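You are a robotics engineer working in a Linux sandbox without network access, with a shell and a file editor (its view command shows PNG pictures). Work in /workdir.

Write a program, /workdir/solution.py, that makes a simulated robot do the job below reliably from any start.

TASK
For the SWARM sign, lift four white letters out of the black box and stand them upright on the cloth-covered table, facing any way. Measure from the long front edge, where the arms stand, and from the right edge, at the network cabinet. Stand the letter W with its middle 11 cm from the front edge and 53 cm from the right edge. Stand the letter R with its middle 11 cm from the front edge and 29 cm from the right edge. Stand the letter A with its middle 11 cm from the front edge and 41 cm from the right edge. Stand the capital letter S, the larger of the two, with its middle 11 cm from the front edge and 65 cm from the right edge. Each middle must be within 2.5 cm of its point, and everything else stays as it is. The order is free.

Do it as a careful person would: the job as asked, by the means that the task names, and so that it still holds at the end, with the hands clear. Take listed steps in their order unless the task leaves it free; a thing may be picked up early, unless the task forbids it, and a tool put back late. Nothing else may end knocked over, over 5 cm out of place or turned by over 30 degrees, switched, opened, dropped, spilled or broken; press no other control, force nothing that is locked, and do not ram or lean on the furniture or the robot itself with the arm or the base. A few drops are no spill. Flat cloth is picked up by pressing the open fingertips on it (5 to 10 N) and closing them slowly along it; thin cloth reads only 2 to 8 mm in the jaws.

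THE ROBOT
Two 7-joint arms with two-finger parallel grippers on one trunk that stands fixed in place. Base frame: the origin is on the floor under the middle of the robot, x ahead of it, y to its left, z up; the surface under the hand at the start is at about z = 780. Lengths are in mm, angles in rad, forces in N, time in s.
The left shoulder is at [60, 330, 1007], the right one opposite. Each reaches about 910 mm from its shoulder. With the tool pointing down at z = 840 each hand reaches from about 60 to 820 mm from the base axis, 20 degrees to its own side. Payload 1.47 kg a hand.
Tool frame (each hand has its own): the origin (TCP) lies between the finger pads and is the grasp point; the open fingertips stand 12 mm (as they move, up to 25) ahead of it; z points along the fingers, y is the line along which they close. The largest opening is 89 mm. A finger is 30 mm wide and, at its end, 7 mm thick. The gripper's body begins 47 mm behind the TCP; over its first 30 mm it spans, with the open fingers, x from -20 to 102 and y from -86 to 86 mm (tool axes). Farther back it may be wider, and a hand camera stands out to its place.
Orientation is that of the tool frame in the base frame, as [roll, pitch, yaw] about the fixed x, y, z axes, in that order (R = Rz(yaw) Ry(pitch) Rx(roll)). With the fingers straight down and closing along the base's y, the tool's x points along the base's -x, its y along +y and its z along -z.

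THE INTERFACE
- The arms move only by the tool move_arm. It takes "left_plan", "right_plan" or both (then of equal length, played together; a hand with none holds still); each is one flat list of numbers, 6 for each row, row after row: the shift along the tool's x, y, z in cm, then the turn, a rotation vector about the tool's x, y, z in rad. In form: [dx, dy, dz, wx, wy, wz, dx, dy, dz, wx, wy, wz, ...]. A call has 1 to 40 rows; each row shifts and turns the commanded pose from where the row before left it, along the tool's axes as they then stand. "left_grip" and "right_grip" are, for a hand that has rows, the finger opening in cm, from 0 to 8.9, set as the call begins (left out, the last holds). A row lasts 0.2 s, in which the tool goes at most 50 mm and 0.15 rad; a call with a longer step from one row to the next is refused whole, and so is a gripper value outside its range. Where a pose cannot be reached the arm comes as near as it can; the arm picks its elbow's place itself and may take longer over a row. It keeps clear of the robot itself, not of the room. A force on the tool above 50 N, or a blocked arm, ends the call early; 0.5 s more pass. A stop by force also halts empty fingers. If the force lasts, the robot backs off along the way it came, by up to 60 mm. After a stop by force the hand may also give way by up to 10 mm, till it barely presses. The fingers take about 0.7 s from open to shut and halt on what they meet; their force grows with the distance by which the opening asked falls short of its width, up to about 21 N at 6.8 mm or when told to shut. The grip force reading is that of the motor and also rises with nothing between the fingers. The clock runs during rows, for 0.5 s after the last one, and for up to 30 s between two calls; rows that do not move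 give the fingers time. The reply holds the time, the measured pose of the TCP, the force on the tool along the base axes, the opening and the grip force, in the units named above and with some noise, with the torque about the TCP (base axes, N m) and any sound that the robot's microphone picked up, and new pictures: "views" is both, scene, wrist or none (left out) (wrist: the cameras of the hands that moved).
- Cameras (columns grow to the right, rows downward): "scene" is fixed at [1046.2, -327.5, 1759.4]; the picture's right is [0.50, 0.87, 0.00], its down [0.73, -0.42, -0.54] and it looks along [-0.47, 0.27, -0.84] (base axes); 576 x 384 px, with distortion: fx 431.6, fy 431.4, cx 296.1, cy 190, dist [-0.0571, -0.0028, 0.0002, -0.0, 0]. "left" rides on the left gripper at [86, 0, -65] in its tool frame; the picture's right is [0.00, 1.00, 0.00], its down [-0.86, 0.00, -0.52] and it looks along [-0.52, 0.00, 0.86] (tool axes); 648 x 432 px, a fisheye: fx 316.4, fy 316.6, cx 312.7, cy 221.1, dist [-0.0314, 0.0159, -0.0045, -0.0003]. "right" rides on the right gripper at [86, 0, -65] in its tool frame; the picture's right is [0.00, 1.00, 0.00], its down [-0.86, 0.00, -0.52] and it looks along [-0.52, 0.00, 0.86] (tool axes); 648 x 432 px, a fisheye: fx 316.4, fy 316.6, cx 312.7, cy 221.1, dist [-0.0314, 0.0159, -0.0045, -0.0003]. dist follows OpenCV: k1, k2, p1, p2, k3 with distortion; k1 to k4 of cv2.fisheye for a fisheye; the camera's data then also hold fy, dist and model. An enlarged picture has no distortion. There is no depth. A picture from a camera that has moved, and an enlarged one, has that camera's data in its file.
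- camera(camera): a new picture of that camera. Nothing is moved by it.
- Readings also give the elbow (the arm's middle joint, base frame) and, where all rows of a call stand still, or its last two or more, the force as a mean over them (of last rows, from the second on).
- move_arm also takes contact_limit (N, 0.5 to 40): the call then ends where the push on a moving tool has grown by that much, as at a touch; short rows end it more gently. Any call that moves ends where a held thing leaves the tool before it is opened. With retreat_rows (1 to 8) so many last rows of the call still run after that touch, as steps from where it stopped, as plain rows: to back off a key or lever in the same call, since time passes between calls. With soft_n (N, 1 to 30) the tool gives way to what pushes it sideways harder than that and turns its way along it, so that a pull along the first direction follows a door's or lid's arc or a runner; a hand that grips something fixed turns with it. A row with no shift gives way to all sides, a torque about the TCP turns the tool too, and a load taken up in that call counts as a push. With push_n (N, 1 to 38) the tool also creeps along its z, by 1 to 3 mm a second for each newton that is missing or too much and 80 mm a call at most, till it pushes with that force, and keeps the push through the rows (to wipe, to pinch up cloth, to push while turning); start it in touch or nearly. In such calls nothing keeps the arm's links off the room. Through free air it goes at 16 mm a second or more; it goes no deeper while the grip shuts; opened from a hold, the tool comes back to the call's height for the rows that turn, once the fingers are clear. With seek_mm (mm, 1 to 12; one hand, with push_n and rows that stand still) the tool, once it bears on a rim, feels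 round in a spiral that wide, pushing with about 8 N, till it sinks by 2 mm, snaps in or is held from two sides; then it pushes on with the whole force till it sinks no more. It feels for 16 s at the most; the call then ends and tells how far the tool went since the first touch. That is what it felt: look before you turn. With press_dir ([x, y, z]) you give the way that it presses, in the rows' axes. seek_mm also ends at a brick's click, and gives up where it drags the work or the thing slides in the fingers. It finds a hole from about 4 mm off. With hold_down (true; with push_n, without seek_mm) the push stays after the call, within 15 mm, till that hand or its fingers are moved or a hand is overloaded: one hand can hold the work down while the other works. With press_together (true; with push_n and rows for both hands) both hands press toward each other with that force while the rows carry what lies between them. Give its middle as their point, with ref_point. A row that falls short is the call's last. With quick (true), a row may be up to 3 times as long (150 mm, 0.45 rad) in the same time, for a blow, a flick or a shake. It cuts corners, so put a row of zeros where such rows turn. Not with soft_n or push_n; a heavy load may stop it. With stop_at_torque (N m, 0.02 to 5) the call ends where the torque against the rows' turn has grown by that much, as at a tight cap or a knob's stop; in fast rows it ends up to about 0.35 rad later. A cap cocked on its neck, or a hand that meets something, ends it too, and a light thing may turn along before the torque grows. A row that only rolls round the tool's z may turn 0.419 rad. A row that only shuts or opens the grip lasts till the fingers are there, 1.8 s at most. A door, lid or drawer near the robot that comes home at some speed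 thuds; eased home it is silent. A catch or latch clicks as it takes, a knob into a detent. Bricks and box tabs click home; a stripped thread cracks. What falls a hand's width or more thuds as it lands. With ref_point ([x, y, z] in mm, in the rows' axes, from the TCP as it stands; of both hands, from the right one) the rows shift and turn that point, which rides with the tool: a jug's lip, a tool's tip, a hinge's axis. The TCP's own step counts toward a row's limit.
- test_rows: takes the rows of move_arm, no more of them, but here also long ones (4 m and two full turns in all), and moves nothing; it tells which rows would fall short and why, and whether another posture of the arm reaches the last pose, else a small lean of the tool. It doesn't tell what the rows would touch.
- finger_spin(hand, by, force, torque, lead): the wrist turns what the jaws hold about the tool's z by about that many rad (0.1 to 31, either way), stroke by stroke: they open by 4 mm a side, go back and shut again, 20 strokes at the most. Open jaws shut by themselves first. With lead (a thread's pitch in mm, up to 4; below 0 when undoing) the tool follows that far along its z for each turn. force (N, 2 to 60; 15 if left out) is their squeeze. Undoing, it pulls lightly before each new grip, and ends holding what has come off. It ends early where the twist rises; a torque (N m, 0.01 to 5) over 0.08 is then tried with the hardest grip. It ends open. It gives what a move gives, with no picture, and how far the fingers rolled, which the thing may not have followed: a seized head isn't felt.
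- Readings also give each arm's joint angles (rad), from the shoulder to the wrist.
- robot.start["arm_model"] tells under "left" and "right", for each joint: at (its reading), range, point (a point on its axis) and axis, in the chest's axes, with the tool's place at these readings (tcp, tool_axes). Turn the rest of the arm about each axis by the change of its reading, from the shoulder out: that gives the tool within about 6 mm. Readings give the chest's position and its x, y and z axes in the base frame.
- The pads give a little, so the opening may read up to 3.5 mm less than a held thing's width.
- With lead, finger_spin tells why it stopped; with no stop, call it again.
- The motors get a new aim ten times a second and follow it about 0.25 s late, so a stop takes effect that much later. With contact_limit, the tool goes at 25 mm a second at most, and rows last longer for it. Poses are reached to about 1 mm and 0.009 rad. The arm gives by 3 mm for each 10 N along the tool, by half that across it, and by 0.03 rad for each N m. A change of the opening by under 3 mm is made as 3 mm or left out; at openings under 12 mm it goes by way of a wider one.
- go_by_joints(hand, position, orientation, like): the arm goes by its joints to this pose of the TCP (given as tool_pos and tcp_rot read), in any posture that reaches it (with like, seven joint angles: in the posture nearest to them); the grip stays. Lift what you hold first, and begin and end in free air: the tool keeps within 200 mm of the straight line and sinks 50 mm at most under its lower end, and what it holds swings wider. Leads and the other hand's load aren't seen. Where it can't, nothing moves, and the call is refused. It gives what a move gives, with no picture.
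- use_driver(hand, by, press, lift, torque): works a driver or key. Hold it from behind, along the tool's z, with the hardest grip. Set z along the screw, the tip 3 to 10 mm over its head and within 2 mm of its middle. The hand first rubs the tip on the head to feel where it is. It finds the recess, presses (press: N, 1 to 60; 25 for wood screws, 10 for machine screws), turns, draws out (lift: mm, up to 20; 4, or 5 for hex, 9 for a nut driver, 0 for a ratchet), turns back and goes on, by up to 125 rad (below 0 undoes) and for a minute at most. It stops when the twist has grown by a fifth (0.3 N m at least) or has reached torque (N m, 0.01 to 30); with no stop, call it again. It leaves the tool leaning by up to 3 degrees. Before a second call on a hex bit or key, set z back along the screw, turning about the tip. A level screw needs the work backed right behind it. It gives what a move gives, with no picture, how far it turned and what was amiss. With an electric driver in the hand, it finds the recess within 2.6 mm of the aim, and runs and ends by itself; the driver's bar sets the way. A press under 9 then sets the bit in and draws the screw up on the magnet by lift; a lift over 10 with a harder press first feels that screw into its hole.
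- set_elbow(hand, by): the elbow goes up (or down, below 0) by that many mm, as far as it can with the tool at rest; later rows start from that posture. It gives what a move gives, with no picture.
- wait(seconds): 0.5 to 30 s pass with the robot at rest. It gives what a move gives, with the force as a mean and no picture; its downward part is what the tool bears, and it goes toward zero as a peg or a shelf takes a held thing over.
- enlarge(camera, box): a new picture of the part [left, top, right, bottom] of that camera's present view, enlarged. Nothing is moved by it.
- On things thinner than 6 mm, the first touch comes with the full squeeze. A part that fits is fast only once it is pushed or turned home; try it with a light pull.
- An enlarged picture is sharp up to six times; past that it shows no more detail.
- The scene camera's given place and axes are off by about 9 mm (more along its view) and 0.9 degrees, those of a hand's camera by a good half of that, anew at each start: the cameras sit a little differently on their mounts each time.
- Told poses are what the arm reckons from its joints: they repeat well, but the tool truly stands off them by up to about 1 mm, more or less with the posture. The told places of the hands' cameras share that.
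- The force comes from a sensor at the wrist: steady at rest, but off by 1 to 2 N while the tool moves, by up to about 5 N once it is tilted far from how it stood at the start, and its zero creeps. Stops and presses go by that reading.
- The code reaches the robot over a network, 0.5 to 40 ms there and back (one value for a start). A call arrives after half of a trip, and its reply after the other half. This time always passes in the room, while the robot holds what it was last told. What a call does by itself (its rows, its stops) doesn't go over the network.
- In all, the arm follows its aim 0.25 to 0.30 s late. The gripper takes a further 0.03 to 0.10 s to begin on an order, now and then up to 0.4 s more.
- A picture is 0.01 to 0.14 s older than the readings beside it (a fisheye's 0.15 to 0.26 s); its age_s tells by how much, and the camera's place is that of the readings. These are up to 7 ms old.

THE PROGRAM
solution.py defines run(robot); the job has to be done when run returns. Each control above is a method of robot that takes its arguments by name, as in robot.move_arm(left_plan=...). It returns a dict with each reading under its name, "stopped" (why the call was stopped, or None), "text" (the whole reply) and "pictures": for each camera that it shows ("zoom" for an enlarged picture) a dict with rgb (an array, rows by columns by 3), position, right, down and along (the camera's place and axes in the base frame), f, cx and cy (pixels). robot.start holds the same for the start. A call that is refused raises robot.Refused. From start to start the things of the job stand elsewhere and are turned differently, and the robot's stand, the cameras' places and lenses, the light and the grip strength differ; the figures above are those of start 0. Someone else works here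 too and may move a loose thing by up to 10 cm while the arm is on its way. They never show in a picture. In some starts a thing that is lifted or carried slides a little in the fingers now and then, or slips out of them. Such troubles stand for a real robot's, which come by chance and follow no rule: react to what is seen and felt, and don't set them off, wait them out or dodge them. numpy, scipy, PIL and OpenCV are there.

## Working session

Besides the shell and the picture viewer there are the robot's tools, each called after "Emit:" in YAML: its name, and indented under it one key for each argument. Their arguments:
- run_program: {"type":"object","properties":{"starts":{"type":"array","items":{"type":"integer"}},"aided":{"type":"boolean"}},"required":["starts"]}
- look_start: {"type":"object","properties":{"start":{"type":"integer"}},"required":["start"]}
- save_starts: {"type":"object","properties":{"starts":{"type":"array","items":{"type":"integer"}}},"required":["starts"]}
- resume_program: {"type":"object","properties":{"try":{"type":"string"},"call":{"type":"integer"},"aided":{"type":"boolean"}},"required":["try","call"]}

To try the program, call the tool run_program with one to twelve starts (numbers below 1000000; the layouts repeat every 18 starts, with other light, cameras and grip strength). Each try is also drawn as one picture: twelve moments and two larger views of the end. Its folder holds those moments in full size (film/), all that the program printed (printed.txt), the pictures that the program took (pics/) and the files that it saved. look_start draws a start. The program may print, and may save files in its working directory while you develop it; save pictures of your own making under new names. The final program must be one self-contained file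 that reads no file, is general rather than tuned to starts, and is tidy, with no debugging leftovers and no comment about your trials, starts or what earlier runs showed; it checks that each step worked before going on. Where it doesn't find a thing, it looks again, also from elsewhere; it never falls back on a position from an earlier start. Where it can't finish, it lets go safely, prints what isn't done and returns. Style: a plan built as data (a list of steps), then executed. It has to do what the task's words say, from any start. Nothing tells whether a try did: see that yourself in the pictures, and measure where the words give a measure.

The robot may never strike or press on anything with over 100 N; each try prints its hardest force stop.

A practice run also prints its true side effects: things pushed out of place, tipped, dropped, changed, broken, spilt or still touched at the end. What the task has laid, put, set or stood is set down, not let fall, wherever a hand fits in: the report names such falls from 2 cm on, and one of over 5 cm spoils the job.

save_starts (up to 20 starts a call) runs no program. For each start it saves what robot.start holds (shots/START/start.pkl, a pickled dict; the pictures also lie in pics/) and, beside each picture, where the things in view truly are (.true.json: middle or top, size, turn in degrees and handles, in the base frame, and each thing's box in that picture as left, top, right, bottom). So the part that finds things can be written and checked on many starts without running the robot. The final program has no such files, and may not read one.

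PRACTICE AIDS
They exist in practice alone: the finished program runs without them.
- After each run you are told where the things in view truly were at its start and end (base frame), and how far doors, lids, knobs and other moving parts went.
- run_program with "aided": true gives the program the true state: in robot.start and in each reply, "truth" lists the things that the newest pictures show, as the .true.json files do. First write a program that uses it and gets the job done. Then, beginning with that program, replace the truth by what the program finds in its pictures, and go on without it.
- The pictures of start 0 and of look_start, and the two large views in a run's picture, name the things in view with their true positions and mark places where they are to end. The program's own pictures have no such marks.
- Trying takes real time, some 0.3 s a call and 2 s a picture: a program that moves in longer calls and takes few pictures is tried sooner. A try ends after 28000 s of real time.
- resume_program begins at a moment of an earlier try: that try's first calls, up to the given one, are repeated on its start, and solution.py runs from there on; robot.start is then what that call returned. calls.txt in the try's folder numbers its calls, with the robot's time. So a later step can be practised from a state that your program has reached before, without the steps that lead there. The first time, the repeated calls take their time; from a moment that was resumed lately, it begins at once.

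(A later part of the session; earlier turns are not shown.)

Emit:
run_program:
  starts: [5,8,9,12,16,17,18,19,20,21,22,25]
  aided: true

```text
start 5: the program ran to its end; ended at 706 s after 312 calls; force stops 0; side effects: none; picture: runs/012_start5/film.png
truly, at the start (base frame, mm): letter w middle [644.0, 65.0, 852.0], turned -89.0 degrees; table's front strip top [459.0, 82.0, 780.0], turned -90.0 degrees; letter r middle [599.0, 188.0, 852.0], turned -89.0 degrees; letter a middle [611.0, 130.0, 852.0], turned 1.0 degrees; capital letter s middle [652.0, 185.0, 852.0], turned -93.0 degrees; small letter s middle [676.0, 127.0, 844.0], turned -2.0 degrees; letter box middle [640.0, 116.0, 827.0], turned -90.0 degrees
truly, at the end (base frame, mm): letter w middle [424.0, 12.0, 810.0], turned -90.0 degrees; table's front strip top [459.0, 82.0, 780.0], turned -90.0 degrees; letter r middle [424.0, -228.0, 810.0], turned -90.0 degrees; letter a middle [423.0, -108.0, 810.0], turned 0.0 degrees; capital letter s middle [424.0, 132.0, 810.0], turned -90.0 degrees
truly, parts that move: swing handle turns from 0 (shut) to 50 (open) degrees: 38 at the start, 38 to 38 on the way, 38 at the end
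Looking again: W did not come to rest.
Looking again: A is not where it was expected.
Looking again: forced.
All four letters stand on their places.

start 8: the program ran to its end; ended at 418 s after 201 calls; force stops 0; side effects: none; picture: runs/012_start8/film.png
truly, at the start (base frame, mm): letter w middle [694.0, -180.0, 852.0], turned -89.0 degrees; table's front strip top [509.0, 132.0, 780.0], turned -90.0 degrees; letter r middle [649.0, -57.0, 852.0], turned -89.0 degrees; letter a middle [661.0, -115.0, 852.0], turned 1.0 degrees; capital letter s middle [702.0, -60.0, 852.0], turned -93.0 degrees; letter box middle [690.0, -129.0, 827.0], turned -90.0 degrees; small letter s middle [726.0, -118.0, 844.0], turned -2.0 degrees
truly, at the end (base frame, mm): letter w middle [472.0, 60.0, 810.0], turned -90.0 degrees; table's front strip top [509.0, 132.0, 780.0], turned -90.0 degrees; letter r middle [472.0, -181.0, 810.0], turned -90.0 degrees; letter a middle [472.0, -59.0, 810.0], turned 90.0 degrees; capital letter s middle [472.0, 180.0, 810.0], turned -45.0 degrees
truly, parts that move: swing handle turns from 0 (shut) to 50 (open) degrees: 38 at the start, 38 to 38 on the way, 38 at the end; cabinet latch turns from 0 (shut) to 120 (open) degrees: 26 at the start, 26 to 26 on the way, 26 at the end
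Looking again: forced.
All four letters stand on their places.

start 9: the program ran to its end; ended at 693 s after 316 calls; force stops 0; side effects: none; picture: runs/012_start9/film.png
truly, at the start (base frame, mm): letter w middle [694.0, -250.0, 852.0], turned -89.0 degrees; table's front strip top [509.0, 82.0, 780.0], turned -90.0 degrees; letter r middle [649.0, -127.0, 852.0], turned -89.0 degrees; letter a middle [661.0, -185.0, 852.0], turned 1.0 degrees; capital letter s middle [702.0, -130.0, 852.0], turned -93.0 degrees; letter box middle [690.0, -199.0, 827.0], turned -90.0 degrees; small letter s middle [726.0, -188.0, 844.0], turned -2.0 degrees
truly, at the end (base frame, mm): letter w middle [472.0, 13.0, 810.0], turned -90.0 degrees; table's front strip top [509.0, 82.0, 780.0], turned -90.0 degrees; letter r middle [472.0, -227.0, 810.0], turned -90.0 degrees; letter a middle [472.0, -106.0, 810.0], turned 90.0 degrees; capital letter s middle [472.0, 132.0, 810.0], turned 90.0 degrees
Looking again: A is not where it was expected.
Looking again: the right hand did not get there (stopped in row 3 (right hand): the held thing left the tool; the commanded pose is now the measured one).
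Looking again: the left hand did not get there (stopped in row 25 (left hand): the held thing left the tool; the commanded pose is now the measured one).
Looking again: forced.
All four letters stand on their places.

start 12: the program ran to its end; ended at 455 s after 171 calls; force stops 0; side effects: none; picture: runs/012_start12/film.png
truly, at the start (base frame, mm): letter w middle [644.0, 0.0, 852.0], turned -89.0 degrees; table's front strip top [459.0, 132.0, 780.0], turned -90.0 degrees; letter r middle [599.0, 123.0, 852.0], turned -89.0 degrees; letter a middle [611.0, 65.0, 852.0], turned 1.0 degrees; capital letter s middle [652.0, 120.0, 852.0], turned -93.0 degrees; small letter s middle [676.0, 62.0, 844.0], turned -2.0 degrees; letter box middle [640.0, 51.0, 827.0], turned -90.0 degrees
truly, at the end (base frame, mm): letter w middle [424.0, 61.0, 810.0], turned -90.0 degrees; table's front strip top [459.0, 132.0, 780.0], turned -90.0 degrees; letter r middle [599.0, 123.0, 852.0], turned -89.0 degrees; letter a middle [423.0, -59.0, 810.0], turned -90.0 degrees; capital letter s middle [423.0, 182.0, 810.0], turned 90.0 degrees; letter box middle [640.0, 51.0, 827.0], turned -90.0 degrees; small letter s middle [676.0, 62.0, 844.0], turned -2.0 degrees
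Looking again: forced.
Looking again: a place could not be seen from enough sides.
Could not stand the letters on their places: a place could not be seen from enough sides.
Not in place: R, S.

start 16: the program ran to its end; ended at 815 s after 355 calls; force stops 0; side effects: none; picture: runs/012_start16/film.png
truly, at the start (base frame, mm): letter w middle [692.0, -107.0, 852.0], turned -89.0 degrees; table's front strip top [459.0, 82.0, 780.0], turned -90.0 degrees; letter r middle [647.0, 16.0, 852.0], turned -89.0 degrees; letter a middle [659.0, -42.0, 852.0], turned 1.0 degrees; capital letter s middle [700.0, 13.0, 852.0], turned -93.0 degrees; letter box middle [688.0, -56.0, 827.0], turned -90.0 degrees; small letter s middle [724.0, -45.0, 844.0], turned -2.0 degrees
truly, at the end (base frame, mm): letter w middle [423.0, 13.0, 810.0], turned -90.0 degrees; table's front strip top [459.0, 82.0, 780.0], turned -90.0 degrees; letter r middle [423.0, -227.0, 810.0], turned -90.0 degrees; letter a middle [423.0, -108.0, 810.0], turned 90.0 degrees; capital letter s middle [423.0, 133.0, 810.0], turned -90.0 degrees
Looking again: forced.
Looking again: the fingers did not close on S.
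Looking again: the left hand can't go there: it found no way there; nothing moved.
Looking again: the left hand can't go there: it found no way there; nothing moved.
Looking again: the left hand did not get there (stopped in row 11 (left hand): the held thing left the tool; the commanded pose is now the measured one).
All four letters stand on their places.

start 17: the program ran to its end; ended at 721 s after 268 calls; force stops 0; side effects: none; picture: runs/012_start17/film.png
truly, at the start (base frame, mm): letter w middle [675.0, -7.0, 852.0], turned -89.0 degrees; table's front strip top [459.0, 183.0, 780.0], turned -90.0 degrees; letter r middle [630.0, 116.0, 852.0], turned -89.0 degrees; letter a middle [642.0, 58.0, 852.0], turned 1.0 degrees; capital letter s middle [683.0, 113.0, 852.0], turned -93.0 degrees; small letter s middle [707.0, 55.0, 844.0], turned -2.0 degrees; letter box middle [671.0, 44.0, 827.0], turned -90.0 degrees
truly, at the end (base frame, mm): letter w middle [424.0, 113.0, 810.0], turned -90.0 degrees; table's front strip top [459.0, 183.0, 780.0], turned -90.0 degrees; letter r middle [424.0, -128.0, 810.0], turned -90.0 degrees; letter a middle [424.0, -7.0, 810.0], turned -90.0 degrees; capital letter s middle [424.0, 234.0, 810.0], turned 90.0 degrees
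Looking again: forced.
All four letters stand on their places.

start 18: the program ran to its end; ended at 512 s after 245 calls; force stops 0; side effects: none; picture: runs/012_start18/film.png
truly, at the start (base frame, mm): letter w middle [694.0, 14.0, 852.0], turned -89.0 degrees; table's front strip top [509.0, 82.0, 780.0], turned -90.0 degrees; letter r middle [649.0, 137.0, 852.0], turned -89.0 degrees; letter a middle [661.0, 79.0, 852.0], turned 1.0 degrees; capital letter s middle [702.0, 134.0, 852.0], turned -93.0 degrees; letter box middle [690.0, 65.0, 827.0], turned -90.0 degrees; small letter s middle [726.0, 76.0, 844.0], turned -2.0 degrees
truly, at the end (base frame, mm): letter w middle [472.0, 13.0, 810.0], turned -90.0 degrees; table's front strip top [509.0, 82.0, 780.0], turned -90.0 degrees; letter r middle [473.0, -230.0, 810.0], turned -90.0 degrees; letter a middle [473.0, -109.0, 810.0], turned -90.0 degrees; capital letter s middle [472.0, 130.0, 810.0], turned -90.0 degrees
truly, parts that move: swing handle turns from 0 (shut) to 50 (open) degrees: 38 at the start, 38 to 38 on the way, 38 at the end
Looking again: forced.
Looking again: S is not where it was expected.
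All four letters stand on their places.

start 19: the program ran to its end; ended at 525 s after 237 calls; force stops 0; side effects: none; picture: runs/012_start19/film.png
truly, at the start (base frame, mm): letter w middle [694.0, -142.0, 852.0], turned -89.0 degrees; table's front strip top [509.0, 82.0, 780.0], turned -90.0 degrees; letter r middle [649.0, -19.0, 852.0], turned -89.0 degrees; letter a middle [661.0, -77.0, 852.0], turned 1.0 degrees; capital letter s middle [702.0, -22.0, 852.0], turned -93.0 degrees; letter box middle [690.0, -91.0, 827.0], turned -90.0 degrees; small letter s middle [726.0, -80.0, 844.0], turned -2.0 degrees
truly, at the end (base frame, mm): letter w middle [472.0, 13.0, 810.0], turned -90.0 degrees; table's front strip top [509.0, 82.0, 780.0], turned -90.0 degrees; letter r middle [472.0, -227.0, 810.0], turned -90.0 degrees; letter a middle [471.0, -107.0, 810.0], turned 90.0 degrees; capital letter s middle [470.0, 132.0, 810.0], turned 0.0 degrees
truly, parts that move: swing handle turns from 0 (shut) to 50 (open) degrees: 38 at the start, 38 to 38 on the way, 38 at the end
Looking again: forced.
All four letters stand on their places.

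start 20: the program ran to its end; ended at 476 s after 215 calls; force stops 0; side effects: none; picture: runs/012_start20/film.png
truly, at the start (base frame, mm): letter w middle [644.0, -177.0, 852.0], turned -89.0 degrees; table's front strip top [459.0, 82.0, 780.0], turned -90.0 degrees; letter r middle [599.0, -54.0, 852.0], turned -89.0 degrees; letter a middle [611.0, -112.0, 852.0], turned 1.0 degrees; capital letter s middle [652.0, -57.0, 852.0], turned -93.0 degrees; small letter s middle [676.0, -115.0, 844.0], turned -2.0 degrees; letter box middle [640.0, -126.0, 827.0], turned -90.0 degrees
truly, at the end (base frame, mm): letter w middle [424.0, 11.0, 810.0], turned -90.0 degrees; table's front strip top [459.0, 82.0, 780.0], turned -90.0 degrees; letter r middle [423.0, -229.0, 810.0], turned -90.0 degrees; letter a middle [423.0, -108.0, 810.0], turned 90.0 degrees; capital letter s middle [423.0, 133.0, 810.0], turned -90.0 degrees
Looking again: forced.
Could not stand the letters on their places: no way was found to take s.
Not in place: s.

start 21: the program ran to its end; ended at 625 s after 272 calls; force stops 0; side effects: none; picture: runs/012_start21/film.png
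truly, at the start (base frame, mm): letter w middle [694.0, 87.0, 852.0], turned -89.0 degrees; table's front strip top [509.0, 83.0, 780.0], turned -90.0 degrees; letter r middle [649.0, 210.0, 852.0], turned -89.0 degrees; letter a middle [661.0, 152.0, 852.0], turned 1.0 degrees; capital letter s middle [702.0, 207.0, 852.0], turned -93.0 degrees; letter box middle [690.0, 138.0, 827.0], turned -90.0 degrees; small letter s middle [726.0, 149.0, 844.0], turned -2.0 degrees
truly, at the end (base frame, mm): letter w middle [473.0, 14.0, 810.0], turned -90.0 degrees; table's front strip top [509.0, 83.0, 780.0], turned -90.0 degrees; letter r middle [473.0, -227.0, 810.0], turned -90.0 degrees; letter a middle [473.0, -107.0, 810.0], turned -90.0 degrees; capital letter s middle [473.0, 134.0, 810.0], turned -180.0 degrees
Looking again: forced.
Looking again: R is not where it was expected.
All four letters stand on their places.

start 22: the program ran to its end; ended at 588 s after 297 calls; force stops 0; side effects: none; picture: runs/012_start22/film.png
truly, at the start (base frame, mm): letter w middle [694.0, -232.0, 852.0], turned -89.0 degrees; table's front strip top [509.0, 82.0, 780.0], turned -90.0 degrees; letter r middle [649.0, -109.0, 852.0], turned -89.0 degrees; letter a middle [661.0, -167.0, 852.0], turned 1.0 degrees; capital letter s middle [702.0, -112.0, 852.0], turned -93.0 degrees; letter box middle [690.0, -181.0, 827.0], turned -90.0 degrees; small letter s middle [726.0, -170.0, 844.0], turned -2.0 degrees
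truly, at the end (base frame, mm): letter w middle [473.0, 13.0, 810.0], turned -90.0 degrees; table's front strip top [509.0, 82.0, 780.0], turned -90.0 degrees; letter r middle [472.0, -228.0, 810.0], turned -45.0 degrees; letter a middle [473.0, -107.0, 810.0], turned 90.0 degrees; capital letter s middle [472.0, 134.0, 810.0], turned -90.0 degrees
Looking again: the right hand did not get there (stopped in row 13 (right hand): the held thing left the tool; the commanded pose is now the measured one).
Looking again: R is not where it was expected.
Looking again: forced.
All four letters stand on their places.

start 25: the program ran to its end; ended at 1038 s after 338 calls; force stops 0; side effects: none; picture: runs/012_start25/film.png
truly, at the start (base frame, mm): letter w middle [593.0, -57.0, 852.0], turned -89.0 degrees; table's front strip top [509.0, 132.0, 780.0], turned -90.0 degrees; letter r middle [548.0, 66.0, 852.0], turned -89.0 degrees; letter a middle [560.0, 8.0, 852.0], turned 1.0 degrees; capital letter s middle [601.0, 63.0, 852.0], turned -93.0 degrees; small letter s middle [625.0, 5.0, 844.0], turned -2.0 degrees; letter box middle [589.0, -6.0, 827.0], turned -90.0 degrees
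truly, at the end (base frame, mm): letter w middle [443.0, 66.0, 810.0], turned 12.0 degrees; letter r middle [472.0, -178.0, 810.0], turned -90.0 degrees; letter a middle [472.0, -57.0, 810.0], turned -180.0 degrees; capital letter s middle [472.0, 183.0, 810.0], turned 90.0 degrees
truly, parts that move: swing handle turns from 0 (shut) to 50 (open) degrees: 38 at the start, 38 to 38 on the way, 38 at the end
Looking again: forced.
Looking again: the right hand can't go there: it found no way there; nothing moved.
Looking again: the right hand did not get there (it fell short).
Looking again: the right hand can't go there: it found no way there; nothing moved.
Looking again: the right hand did not get there (it fell short).
Looking again: S is not where it was expected.
Could not stand the letters on their places: no way was found to take W, s.
Not in place: W, s.
```

```bash
cd /workdir; ls; wc -l src/*; cat dev/build.sh; cat dev/story.sh; cat dev/hooks.py; cat dev/force.py
```

```text
dev
pics
runs
shots
solution.py
src
start0
  139 src/10_head.py
  120 src/20_shapes.py
  178 src/30_view.py
  225 src/40_fit.py
  138 src/50_hand.py
  284 src/60_plan.py
  335 src/70_job.py
 1419 total
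#!/bin/bash
cd /workdir; cat src/*.py dev/hooks.py $@ > solution.py; python -c "import ast;ast.parse(open('solution.py').read())"
#!/bin/bash
# compact story of a run from the first trouble on
for r in "$@"; do echo "== $r"; grep -v '   \. ' /workdir/runs/$r/log.txt | sed -n '/PRINT/,$p' | grep -v "confirm.*False\|stock\| table " | sed 's/at box\[[^]]*\]//; s/[WARSs]\[ *-\?[012]\.[0-9]* *-\?[012]\.[0-9]* *-\?0\.[0-9]* *\]\( \|$\)//g; s/^\([0-9]*\) [0-9]* \[[0-9]*\]/\1/; s/\.[0-9]\? / /g; s/  */ /g; s/PRINT Looking again/!/' | grep -v '^[0-9]* *$' | cut -c1-130; done


# ======== development hooks
import pickle as _pickle, time as _time, traceback as _tb
np.set_printoptions(precision=1, suppress=True, linewidth=200)
_L = []; _SHOTS = []; _STATE = {'t': 0, 'n': 0, 'truth': {}}; _T0 = _time.time()
_NAMES = {'letter w': 'W', 'letter a': 'A', 'letter r': 'R', 'capital letter s': 'S', 'small letter s': 's', 'letter box': 'box'}
def LOG(*a):
    if a[0] == 'move':
        m = a[1]; g = m.grip
        a = ('MOVE', m.name, m.hand.name, f"d{g.depth} w{g.width:.0f} o{g.opening:.0f} r{g.room:.1f} lean{np.degrees(np.arccos(min(1,-g.tool[2,2]))):.0f}->{np.degrees(np.arccos(min(1,-m.route[-1][2,2]))):.0f} st{m.hand.stretch(g.tool):.0f}", g.tool[:3, 3], '->', m.target[:3, 3], 'up', m.target[2, :3])
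        _STATE['move'] = m
    _L.append(f"{_STATE['n']} {_STATE['t']:.0f} [{_time.time()-_T0:.0f}] " + ' '.join(str(x) for x in a).replace('np.float64',''))
class _Rec:
    def __init__(s, r): s.r = r; s.start = r.start; s.Refused = r.Refused
    def __getattr__(s, k):
        def f(**kw):
            if HOOK: HOOK(s, k, kw)
            try: rep = getattr(s.r, k)(**kw)
            except s.Refused as e: LOG(' refused', k, str(e)[:200]); raise
            _STATE['n'] += 1; _STATE['t'] = rep.get('time_s', _STATE['t'])
            for t in rep.get('truth') or []:
                if t['name'] in _NAMES: _STATE['truth'][_NAMES[t['name']]] = t
            if k == 'test_rows':
                if 'short' in rep['text']: LOG(' test', rep['text'][:300])
                return rep
            h = kw.get('hand') or ('left' if 'left_plan' in kw else 'right')
            LOG('  .', k[:2], h[0], np.array(rep[h + '_tool_pos']), 'o', rep[h + '_gripper_width'], 'F', rep[h + '_wrist_force'], 'j', np.array(rep[h + '_joint angles']), 'lim' if 'contact_limit' in kw else '', (rep['stopped'] or '')[:90])
            return rep
        return f
_look = Hand.look
def _look2(s):
    v = _look(s); _SHOTS.append(dict(n=_STATE['n'], hand=s.name, tool=s.tool, opening=s.opening, pic=v.picture, mount=s.mount, truth=dict(_STATE['truth']), things=dict(_STATE['job'].things), table=_STATE['job'].table)); return v
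Hand.look = _look2
_stock = Job.take_stock
def _stock2(s, c, views):
    rec = dict(n=_STATE['n'], stock=len(views), centre=c, before=dict(s.things), table=s.table); _SHOTS.append(rec)
    DBG.clear(); _stock(s, c, views); rec['after'] = dict(s.things); LOG('stock', c, DBG)
    T = _STATE['truth']
    LOG('   at', ' '.join(f"{n}{f[:3,3]-(T[n]['centre'] if n in T and n!='box' else 0)}" + (f"up{f[2,:3]}" if f[2, 2] < .99 else '') + (f"T{T[n]['tilt']}" if n in T and T[n].get('tilt') else '') for n, f in s.things.items()))
Job.take_stock = _stock2
_init = Job.__init__
def _init2(s, r): _init(s, r); _STATE['job'] = s
Job.__init__ = _init2
_run = run; _print = print
def print(*a): LOG('PRINT', *a); _print(*a)
HOOK = None
def run(robot):
    try: _run(_Rec(robot))
    except Exception: _print(_tb.format_exc()[-900:]); LOG(_tb.format_exc())
    finally:
        j = _STATE['job']; LOG('table', None if j.table is None else j.table[:3, 3], [h.mount * (1, 1, 1, 57, 57, 57) for h in j.hands])
        open('log.txt', 'w').write('\n'.join(_L) + '\n'); _pickle.dump(_SHOTS, open('shots.pkl', 'wb'))

# forced drops
_carry = Job.carry
def _carry2(s, move):
    if 'rng' not in _STATE:
        _STATE['rng'] = np.random.default_rng(int(s.hands[0].robot.start['pictures']['scene']['rgb'].sum())); _STATE['k'] = _STATE['rng'].integers(0, 4)
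    rng = _STATE['rng']
    if move.route[1][2, 3] < move.route[0][2, 3] + 10 or not in_box(move.route[0][:3, 3], s.things): return _carry(s, move)
    _STATE['k'] -= 1
    if _STATE['k'] != -1: return _carry(s, move)
    hand, r = move.hand, move.route
    hand.go(r[1], step=25)
    P = hand.path(r[1], moved(r[-1], Z * (r[1] - r[-1])[2, 3]), 5); d = np.array([(np.abs(to_local(s.things['box'], p[:3, 3])[:2]) - BOX_HALF).max() for p in P])
    want = rng.uniform(-45, 22); p = P[np.abs(d - want).argmin()]
    a = rng.uniform(0, 6.3); q = moved(p, 5 * Z, rng.uniform(0, .45) * np.array([np.cos(a), np.sin(a), 0]))
    hand.go(q if hand.reaches(q) else p, step=25)
    LOG('PRINT forced', move.name, round(want), hand.tool[:3, 3])
    hand.grip(75); hand.grip(0)
    raise Trouble('forced')
Job.carry = _carry2
```

```bash
cd /workdir; cat src/10_head.py; cut -c1-160 src/20_shapes.py | head -120; cat src/30_view.py
```

```text
"""Lifts the letters W, A, R and S out of their box and stands them in a row on the table.

Lengths are in mm and angles in rad. A pose is a 4 x 4 matrix in the base frame. A letter's own
axes are x across its face, y through its thickness and z up; its origin is its middle.
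"""
import itertools
from collections import namedtuple
from contextlib import suppress
from functools import cached_property, lru_cache, partial

import cv2
import numpy as np
from scipy import ndimage
from scipy.optimize import least_squares
from scipy.spatial import ConvexHull
from scipy.spatial.transform import Rotation

# The job: where each letter's middle goes, from the table's front edge and its right edge.
GOALS = {"W": (110, 530), "A": (110, 410), "R": (110, 290), "S": (110, 650)}

# The shapes of the things. Letters are outlines (outer loop, then holes) with a thickness.
THICKNESS = 40.0
OUTLINES = {
    "W": [[(-38.1, 30), (-21.9, 30), (-16.1, -4.7), (-7.9, 30), (7.9, 30), (16.1, -4.7), (21.9, 30),
           (38.1, 30), (25.4, -30), (8.1, -30), (0, 6.2), (-8.1, -30), (-25.4, -30)]],
    "A": [[(-10.1, 30), (10.1, 30), (32, -30), (13.2, -30), (10.3, -19.8), (-10.3, -19.8),
           (-13.2, -30), (-32, -30)],
          [(0, 15.6), (-7, -7.6), (7, -7.6)]],
    "R": [[(-28.6, 30), (8.9, 30), (14.1, 29.1), (19.3, 26.6), (23.4, 21.9), (25.3, 17.5), (25.8, 13.4),
           (24.9, 7.8), (21.9, 2.5), (17, -1.5), (11.9, -3.3), (28.6, -30), (7.4, -30), (-6.5, -5.5),
           (-10.1, -5.5), (-10.1, -30), (-28.6, -30)],
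          [(-10.4, 18.8), (-10.4, 5.1), (1.5, 5.1), (5.5, 6.9), (7.1, 10.7), (7, 14.5), (4.7, 17.5),
           (1, 18.8)]],
    "S": [[(8.6, 11.5), (7.2, 15.7), (2.6, 18.2), (-4.1, 18.1), (-7.3, 16.6), (-8.3, 13.5), (-6.9, 10),
           (-2.9, 7.7), (8.9, 3.8), (16.3, 1.1), (21.9, -2.3), (25.5, -7.4), (26.5, -13), (24.9, -19.3),
           (20.7, -24.6), (14.8, -28.4), (7.5, -30), (-7, -30), (-12, -29.3), (-17.3, -27),
           (-22.4, -22.7), (-25.5, -17.2), (-26.5, -11.7), (-9.4, -10.5), (-7.9, -15.4), (-2.6, -18.4),
           (4.5, -18.4), (8, -16.3), (9.2, -13), (7.8, -9.6), (3.8, -7.5), (-8.8, -3.6), (-16.2, -0.7),
           (-20.9, 2.9), (-23.7, 7.8), (-24.6, 13), (-23.7, 18.2), (-20.9, 23), (-16.2, 26.9),
           (-10.3, 29.3), (-3.6, 30), (6.7, 30), (11.9, 28.7), (17.1, 26), (21, 22.3), (23.7, 17.5),
           (25, 13)]],
}
OUTLINES["s"] = [0.72 * np.array(OUTLINES["S"][0])]
BOX_HALF = np.array([102.0, 70.7])      # half the rim's outer length and width
BOX_WALL = 5.7                          # the rim's width
BOX_BULGE = np.array([16.0, 3.0])       # how far the sides may stand out below the rim
BOX_FLOOR, BOX_RIM = 42.0, 93.5         # heights over the table

# The robot.
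TABLE_HEIGHT = 780.0                    # roughly; it is felt for
WIDE_OPEN = 88.0
CAMERA = np.array([86.0, 0, -65])       # where a hand's camera sits in the tool's frame
ARM_LENGTH = 638.0                      # from shoulder to wrist, a little short of stretched
X, Y, Z = np.eye(3)
DOWN = np.diag([-1.0, 1.0, -1.0])       # the tool pointing down, its camera looking ahead


# ---------------------------------------------------------------------------------- geometry

def turn(vector):
    return Rotation.from_rotvec(vector).as_matrix()


def turn_vector(matrix):
    return Rotation.from_matrix(matrix[:3, :3]).as_rotvec()


def pose(position=(0, 0, 0), axes=np.eye(3)):
    result = np.eye(4)
    result[:3, :3], result[:3, 3] = axes, position
    return result


def inverse(frame):
    return pose(-frame[:3, :3].T @ frame[:3, 3], frame[:3, :3].T)


def moved(frame, shift=(0, 0, 0), rotation=None):
    """The pose shifted, and turned about its own origin, in the base's axes."""
    axes = frame[:3, :3] if rotation is None else turn(rotation) @ frame[:3, :3]
    return pose(frame[:3, 3] + shift, axes)


def to_base(frame, points):
    return points @ frame[:3, :3].T + frame[:3, 3]


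def to_local(frame, points):
    return (points - frame[:3, 3]) @ frame[:3, :3]


def unit(vectors):
    return vectors / np.maximum(np.linalg.norm(vectors, axis=-1, keepdims=True), 1e-9)


def swing_between(start, end):
    """The shortest turn that takes one direction to another."""
    axis = np.cross(start, end)
    return unit(axis) * np.arctan2(np.linalg.norm(axis), start @ end)


def grid(*axes):
    return np.stack(np.meshgrid(*axes, indexing="ij"), -1).reshape(-1, len(axes))


def along(start, end, step):
    """Points spread evenly over a line, clear of its ends."""
    count = max(1, round(np.linalg.norm(end - start) / step))
    return start + np.outer((np.arange(count) + 0.5) / count, end - start)


def outside(excesses):
    """Signed distance to a body, from the signed distances to its mutually square bounds."""
    excesses = np.stack(excesses)
    return np.linalg.norm(np.maximum(excesses, 0), axis=0) + np.minimum(excesses.max(0), 0)


def fingertip(opening):
    """How far the fingertips stand ahead of the TCP: the fingers swing on 55 mm links."""
    return np.sqrt(55.0 ** 2 - (opening / 2 - 9) ** 2) - 30


def gripper_blocks(opening):
    """The gripper and the wrist as blocks (low corner, high corner) in the tool's frame, the pads first."""
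    tip, inner = fingertip(opening), opening / 2
    finger = [((-15, inner, tip - 40), (15, inner + 7.5, tip)),
              ((-9, inner + 7.5, tip - 40), (9, inner + 14, tip - 8)),
              ((-16, inner, tip - 50), (16, inner + 21, tip - 39)),
              ((-16, inner - 8, tip - 66), (16, inner + 35, tip - 50)),
              ((-12, 45, -92), (12, inner / 2 + 65, tip - 66))]
    blocks = []
    for (x0, y0, z0), (x1, y1, z1) in finger:
        blocks += [((x0, y0, z0), (x1, y1, z1)), ((x0, -y1, z0), (x1, -y0, z1))]
    blocks += [((-22, -51, -80), (22, 51, -47)), ((-40, -53, -170), (40, 53, -80)),
               ((22, -35, -105), (104, 35, -47)), ((-55, -55, -205), (55, 55, -170)),
               ((-110, -110, -290), (110, 110, -205))]
    return np.array(blocks, float)


# ------------------------------------------------------------------------------------ shapes

class Edges(namedtuple("Edges", "points tangents first second sharp")):
    """Points on a body's edges, with the edge's direction and the normals of its two faces."""

    @classmethod
    def of(cls, lines, step):
        rows = [(point, unit(end - start), first, second, sharp)
                for start, end, first, second, sharp in lines for point in along(start, end, step)]
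        return cls(*map(np.array, zip(*rows)))

    def shown(self, eye):
        """Those that make a line in a picture taken from there: creases and the silhouette."""
        sight = eye - self.points
        first, second = (sight * self.first).sum(1) > 0, (sight * self.second).sum(1) > 0
        return np.where(self.sharp, first | second, first != second)


class Letter:
    CELL, REACH = 0.25, 60.0        # the raster that holds the distance to the outline

    def __init__(self, loops):
        loops = [np.array(loop, float) for loop in loops]
        size = int(2 * self.REACH / self.CELL) + 1
        filled = np.zeros((size, size), np.uint8)
        cv2.fillPoly(filled, [np.round((loop[:, ::-1] + self.REACH) / self.CELL).astype(np.int32)
                              for loop in loops], 1)
        self.field = self.CELL * (ndimage.distance_transform_edt(1 - filled)
                                  - ndimage.distance_transform_edt(filled) + filled)
        weight = np.array(ndimage.center_of_mass(filled)) * self.CELL - self.REACH
        self.balance = np.insert(weight, 1, 0)
        lines, skin, half = [], [], Y * THICKNESS / 2
        inner = grid(np.arange(-40, 40, 5.0), [0], np.arange(-40, 40, 5.0))
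        inner = inner[self.distance(inner) < -3]
        patches = [(point + side * half, side * Y) for point in inner for side in (1, -1)]
        for loop in loops:
            corners = np.insert(loop, 1, 0, axis=1)
            following = np.roll(corners, -1, 0)
            normals = unit(np.cross(following - corners, Y))
            for start, end, normal, before in zip(corners, following, normals, np.roll(normals, 1, 0)):
                lines += [(start + side * half, end + side * half, normal, side * Y, True) for side in (1, -1)]
                lines.append((start - half, start + half, normal, before, normal @ before < 0.75))
                skin += [point + depth * half for point in [start, *along(start, end, 6)]
                         for depth in np.linspace(-1, 1, 5)]
                patches += [(point + depth * half, normal) for point in along(start, end, 7)
                            for depth in (-0.75, 0, 0.75)]
        self.edges = Edges.of(lines, 3)
        self.skin = np.array(skin)
        self.patches, self.normals = map(np.array, zip(*patches))
        self.half_size = np.abs(self.skin).max(0)
        self.rests = self._rests(loops[0], weight)
        ups = unit(np.array([up for up in grid(*[(-1, -0.4, 0, 0.4, 1)] * 3) if np.abs(up).max() == 1]))
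        self.slants = [pose(-Z * (self.skin @ up).min(), turn(swing_between(up, Z + 1e-6))) for up in ups]

    @staticmethod
    def _rests(outline, weight):
        """The ways it can lie on a level surface at height 0, upright first."""
        rests = [pose(Z * THICKNESS / 2, turn(X * side * np.pi / 2)) for side in (1, -1)]
        hull = ConvexHull(outline)
        for ends, (out_x, out_z, offset) in zip(outline[hull.simplices], hull.equations):
            margins = (ends - weight) @ (-out_z, out_x)
            if margins.min() < -4 and margins.max() > 4:
                rests.append(pose(-Z * offset, turn(Y * np.arctan2(out_x, -out_z))))
        return sorted(rests, key=lambda rest: -rest[2, 2])

    def distance(self, points):
        cells = (points[..., ::2] + self.REACH) / self.CELL
        inner = np.clip(np.round(cells), 0, len(self.field) - 1).astype(int)
        flat = self.field[inner[..., 0], inner[..., 1]] + self.CELL * np.abs(cells - inner).max(-1)
        return outside([flat, np.abs(points[..., 1]) - THICKNESS / 2])


class Box:
    """The open box. Its origin is on the table under the middle of the rim."""

    def __init__(self):
        lines = []
        for half, side in ((BOX_HALF, 1), (BOX_HALF - BOX_WALL, -1)):
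            corners = np.insert(np.array([(1, 1), (-1, 1), (-1, -1), (1, -1)]) * half, 2, BOX_RIM, axis=1)
            for start, end in zip(corners, np.roll(corners, -1, 0)):
                way = unit(end - start)
                lines.append((start + 6 * way, end - 6 * way, Z, side * np.cross(way, Z), side < 0))
        self.edges = Edges.of(lines, 3)
        self.half_size = np.array([*BOX_HALF, BOX_RIM])
        self.rests = [pose()]

    @staticmethod
    def distance(points):
        x, y, z = np.abs(points[..., 0]), np.abs(points[..., 1]), points[..., 2]
        sag = np.clip(1 - z / BOX_RIM, 0, 1)
        body = outside([x - BOX_HALF[0] - sag * BOX_BULGE[0], y - BOX_HALF[1] - sag * BOX_BULGE[1], z - BOX_RIM])
        hollow = outside([x - BOX_HALF[0] + BOX_WALL, y - BOX_HALF[1] + BOX_WALL, BOX_FLOOR - z])
        return np.maximum(body, -hollow)


SHAPES = {name: Letter(loops) for name, loops in OUTLINES.items()}
LETTERS = list(SHAPES)
SHAPES["box"] = Box()


def ray_spans(low, high, starts, steps):
    """For rays start + t * step, the range of t within 0 to 1 that lies in a block."""
    steps = np.where(np.abs(steps) < 1e-9, 1e-9, steps)
    near, far = (low - starts) / steps, (high - starts) / steps
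    return np.maximum(np.minimum(near, far).max(-1), 0), np.minimum(np.maximum(near, far).min(-1), 1)


def hidden(points, eye, things):
    """Which points the things (name: pose) hide from the eye."""
    result = np.zeros(len(points), bool)
    for name, frame in things.items():
        shape, starts = SHAPES[name], to_local(frame, points)
        steps = to_local(frame, eye) - starts
        enter, leave = ray_spans(-shape.half_size, shape.half_size, starts, steps)
        rays = np.flatnonzero((enter < leave) & ~result)
        shares = np.linspace(enter[rays], leave[rays], 24)[..., None]
        result[rays] = (shape.distance(starts[rays] + shares * steps[rays]) < -0.3).any(0)
    return result


# ---------------------------------------------------------------------------------- pictures

class View:
    """One picture of a hand's fisheye camera, with the lines that it shows."""
    SLOTS = 8       # lines are sorted into so many directions

    def __init__(self, picture, tool, opening, mount):
        self.picture, self.tool, self.mount = picture, tool, mount
        self.fingers = gripper_blocks(opening)[:6]
        axes = np.column_stack([picture[key] for key in ("right", "down", "along")])
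        self.told = pose(picture["position"], Rotation.from_matrix(axes).as_matrix())
        self.grey = cv2.GaussianBlur(picture["rgb"].astype(np.float32).mean(2), (0, 0), 1.0)
        clear = np.zeros(self.grey.shape, np.uint8)
        cv2.circle(clear, (round(picture["cx"]), round(picture["cy"])), round(1.02 * picture["f"]), 1, -1)
        self.lens = ndimage.binary_erosion(clear, iterations=3)
        for low, high in self.fingers:
            corners = self.project(to_base(tool, grid(*zip(low, high))))
            cv2.fillConvexPoly(clear, cv2.convexHull(corners.round().astype(np.int32)), 0)
        self.clear = ndimage.binary_erosion(clear, iterations=3)
        self.cloth = np.percentile(self.grey[self.clear], 60)

    @property
    def camera(self):
        """The camera's true pose. The mount's error is shared by all views of one hand."""
        return self.told @ pose(self.mount[:3], turn(self.mount[3:]))

    def project(self, points):
        lens = self.picture
        local = to_local(self.camera, points).astype(np.float32)
        radius = np.hypot(local[..., 0], local[..., 1]) + 1e-6
        angle = np.arctan2(radius, local[..., 2])
        k1, k2, k3, k4 = map(float, lens["dist"][:4])
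        square = np.minimum(angle, 1.3) ** 2
        scale = angle * (1 + square * (k1 + square * (k2 + square * (k3 + square * k4)))) / radius
        return np.stack([lens["cx"] + lens["f"] * scale * local[..., 0],
                         lens["cy"] + lens["fy"] * scale * local[..., 1]], -1)

    def cells(self, pixels):
        height, width = self.grey.shape
        return (np.clip(pixels[..., 1] + 0.5, 0, height - 1).astype(int),
                np.clip(pixels[..., 0] + 0.5, 0, width - 1).astype(int))

    def brightness(self, points):
        """The log brightness at the points, the cloth's being 0, and which of them are in view."""
        pixels = self.project(points)
        return np.log((sample(self.grey, pixels) + 8) / (self.cloth + 8)), self.clear[self.cells(pixels)]

    def shows(self, points):
        """Which points are in the picture and not behind a finger."""
        starts = to_local(self.tool, points)
        steps = to_local(self.tool, self.camera[:3, 3]) - starts
        blocked = [np.less(*ray_spans(low, high, starts, steps)) for low, high in self.fingers]
        return self.lens[self.cells(self.project(points))] & ~np.any(blocked, 0)

    @cached_property
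    def lines(self):
        """For each direction and pixel, the nearest point of a line in that direction."""
        slope_x, slope_y = (cv2.Sobel(self.grey, cv2.CV_32F, *order) / 8 for order in ((1, 0), (0, 1)))
        slope = np.hypot(slope_x, slope_y)
        noise = np.median(slope[self.clear])
        marked = cv2.Canny(np.int16(slope_x * 64), np.int16(slope_y * 64),
                           64 * (1.6 * noise + 0.7), 64 * (3 * noise + 1.5), L2gradient=True) > 0
        pixels = np.argwhere(marked)[:, ::-1]
        normals = unit(np.column_stack([slope_x[marked], slope_y[marked]]))
        points = pixels + normals * summit(*(sample(slope, pixels + k * normals) for k in (-1, 0, 1)))[:, None]
        directions = np.arctan2(normals[:, 1], normals[:, 0]) / np.pi * self.SLOTS
        nearest = []
        for slot in range(self.SLOTS):
            alike = np.abs((directions - slot + self.SLOTS / 2) % self.SLOTS - self.SLOTS / 2) < 1.1
            blank, places = np.ones(marked.shape, bool), np.full((*marked.shape, 2), -99, np.float32)
            blank[self.cells(pixels[alike])], places[self.cells(pixels[alike])] = False, points[alike]
            rows, columns = ndimage.distance_transform_edt(blank, return_distances=False, return_indices=True)
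            nearest.append(places[rows, columns])
        return np.array(nearest)

    def misses(self, points, tangents):
        """From pieces of edge to the nearest like line, in pixels; and the edges' normals in the picture."""
        pixels = self.project(points)
        normals = (self.project(points + tangents) - pixels)[..., ::-1] * (-1, 1)
        slots = np.round(np.arctan2(normals[..., 1], normals[..., 0]) / np.pi * self.SLOTS).astype(int)
        return self.lines[(slots % self.SLOTS, *self.cells(pixels))] - pixels, normals


def sample(image, pixels):
    return ndimage.map_coordinates(image, [pixels[..., 1], pixels[..., 0]], order=1, mode="nearest")


def summit(before, at, after):
    """Where the parabola through three samples peaks, from the middle one."""
    return np.clip((before - after) / np.minimum(2 * (before - 2 * at + after), -1e-6), -0.6, 0.6)


def lattice(xs, ys, height):
    return grid(xs, ys, [height]).reshape(len(xs), len(ys), 3)


def calibrate(views, table):
    """Corrects the mount of one hand's camera, so that its views agree on the mottling of the cloth."""
    cv2.ipp.setUseIPP(False)        # without it, small patches are matched ten times as fast
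    mount, cell, half = views[0].mount, 2.0, 18
    middle = np.mean([view.told[:3, 3] for view in views], 0)
    points = lattice(*(np.arange(-420, 420, cell) + middle[k] for k in (0, 1)), table)

    def landing(camera, rays):
        rays = rays @ camera[:3, :3].T
        return camera[:2, 3] + rays[:, :2] * (table - camera[2, 3]) / rays[:, 2:]

    def misses(error):
        fix = pose(error[:3], turn(error[3:]))
        gaps = [landing(a.told @ fix, rays_a) - landing(b.told @ fix, rays_b) for a, b, rays_a, rays_b in pairs]
        return np.concatenate([np.concatenate(gaps).ravel(), error / (30, 30, 30, 0.06, 0.06, 0.06)])

    for slack in (18, 3):
        maps, pairs, reach = [], [], half + slack
        for view in views:
            level, seen = view.brightness(points)
            step = np.hypot(*np.gradient(cv2.GaussianBlur(level, (0, 0), 1.5)))
            plain = ndimage.minimum_filter(seen & (step < 0.05), 2 * half + 9)
            maps.append((view, cv2.GaussianBlur(level, (0, 0), 1.2) - cv2.GaussianBlur(level, (0, 0), 6), plain))
        spots = grid(*[np.arange(reach, len(points) - reach, 12)] * 2)
        for (a, map_a, plain_a), (b, map_b, plain_b) in itertools.combinations(maps, 2):
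            found = []
            for i, j in spots[(plain_a & plain_b)[tuple(spots.T)]]:
                likeness = cv2.matchTemplate(map_b[i - reach:i + reach + 1, j - reach:j + reach + 1],
                                             map_a[i - half:i + half + 1, j - half:j + half + 1], cv2.TM_CCOEFF_NORMED)
                p, q = np.unravel_index(likeness.argmax(), likeness.shape)
                if likeness[p, q] > 0.6 and 0 < min(p, q) and max(p, q) < 2 * slack:
                    shift = (p - slack + summit(*likeness[p - 1:p + 2, q]), q - slack + summit(*likeness[p, q - 1:q + 2]), 0)
                    found.append((points[i, j], points[i, j] + cell * np.array(shift)))
            if found:
                found = np.array(found)
                pairs.append((a, b, to_local(a.camera, found[:, 0]), to_local(b.camera, found[:, 1])))
        if sum(len(pair[2]) for pair in pairs) < 40:
            return False
        for tolerance in (3.0, 0.7):
            mount[:] = least_squares(misses, mount, loss="cauchy", f_scale=tolerance,
                                     x_scale=(1, 1, 1, 0.003, 0.003, 0.003)).x
    return np.median(np.abs(misses(mount))) < 1.0


def table_edge(views, height, outward, offsets, lengths, slopes):
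    """The innermost long line, at the table's height, that all views show. Gives a point on it and its normal."""
    way, step = np.cross(Z, outward), offsets[1] - offsets[0]
    points = offsets[:, None, None] * outward + lengths[:, None] * way + height * Z
    strength, count = 0, 0
    for view in views:
        level, seen = view.brightness(points)
        seen = ndimage.minimum_filter(seen, 7)
        slope = np.abs(np.gradient(ndimage.gaussian_filter(level, (0.7, 1)), step, axis=0))
        strength, count = strength + seen * slope / (slope + 0.01), count + seen
    columns = np.broadcast_to(np.arange(len(lengths)), (len(slopes), len(offsets), len(lengths)))
    rows = (np.arange(len(offsets))[:, None] + slopes[:, None, None] * (lengths - lengths.mean()) / step)
    strength, count = (ndimage.map_coordinates(np.float32(image), [rows, columns], order=1, mode="nearest").sum(2)
                       for image in (strength, count))
    scores = strength / (count + 0.2 * len(lengths))
    best = scores.max(0)
    peaks = best - ndimage.grey_opening(best, round(40 / step))
    found = np.flatnonzero((best == ndimage.maximum_filter(best, round(30 / step))) & (peaks > 0.2) & (best > 0.52))
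    DBG.append((offsets,best,peaks))
    if not len(found):
        return None
    slope = slopes[scores[:, found[0]].argmax()]
    return offsets[found[0]] * outward + lengths.mean() * way, unit(outward - slope * way)


def table_frame(views, height):
    """The table's top: its origin at the front right corner, x away from the front edge, y to the left."""
    front = table_edge(views, height, -X, np.arange(-620.0, -150), np.arange(-400.0, 400, 8), np.linspace(-0.2, 0.2, 101))
    if front is None:
        return None
    ahead, left = -front[1], np.cross(Z, -front[1])
    depth = front[0] @ ahead
    right = table_edge(views, height, -left, np.arange(200.0, 800), depth + np.arange(20.0, 400, 8), np.zeros(1))
    if right is None:
        return None
    return pose(depth * ahead + (right[0] @ left) * left + height * Z, np.column_stack([ahead, left, Z]))

DBG=[]
```

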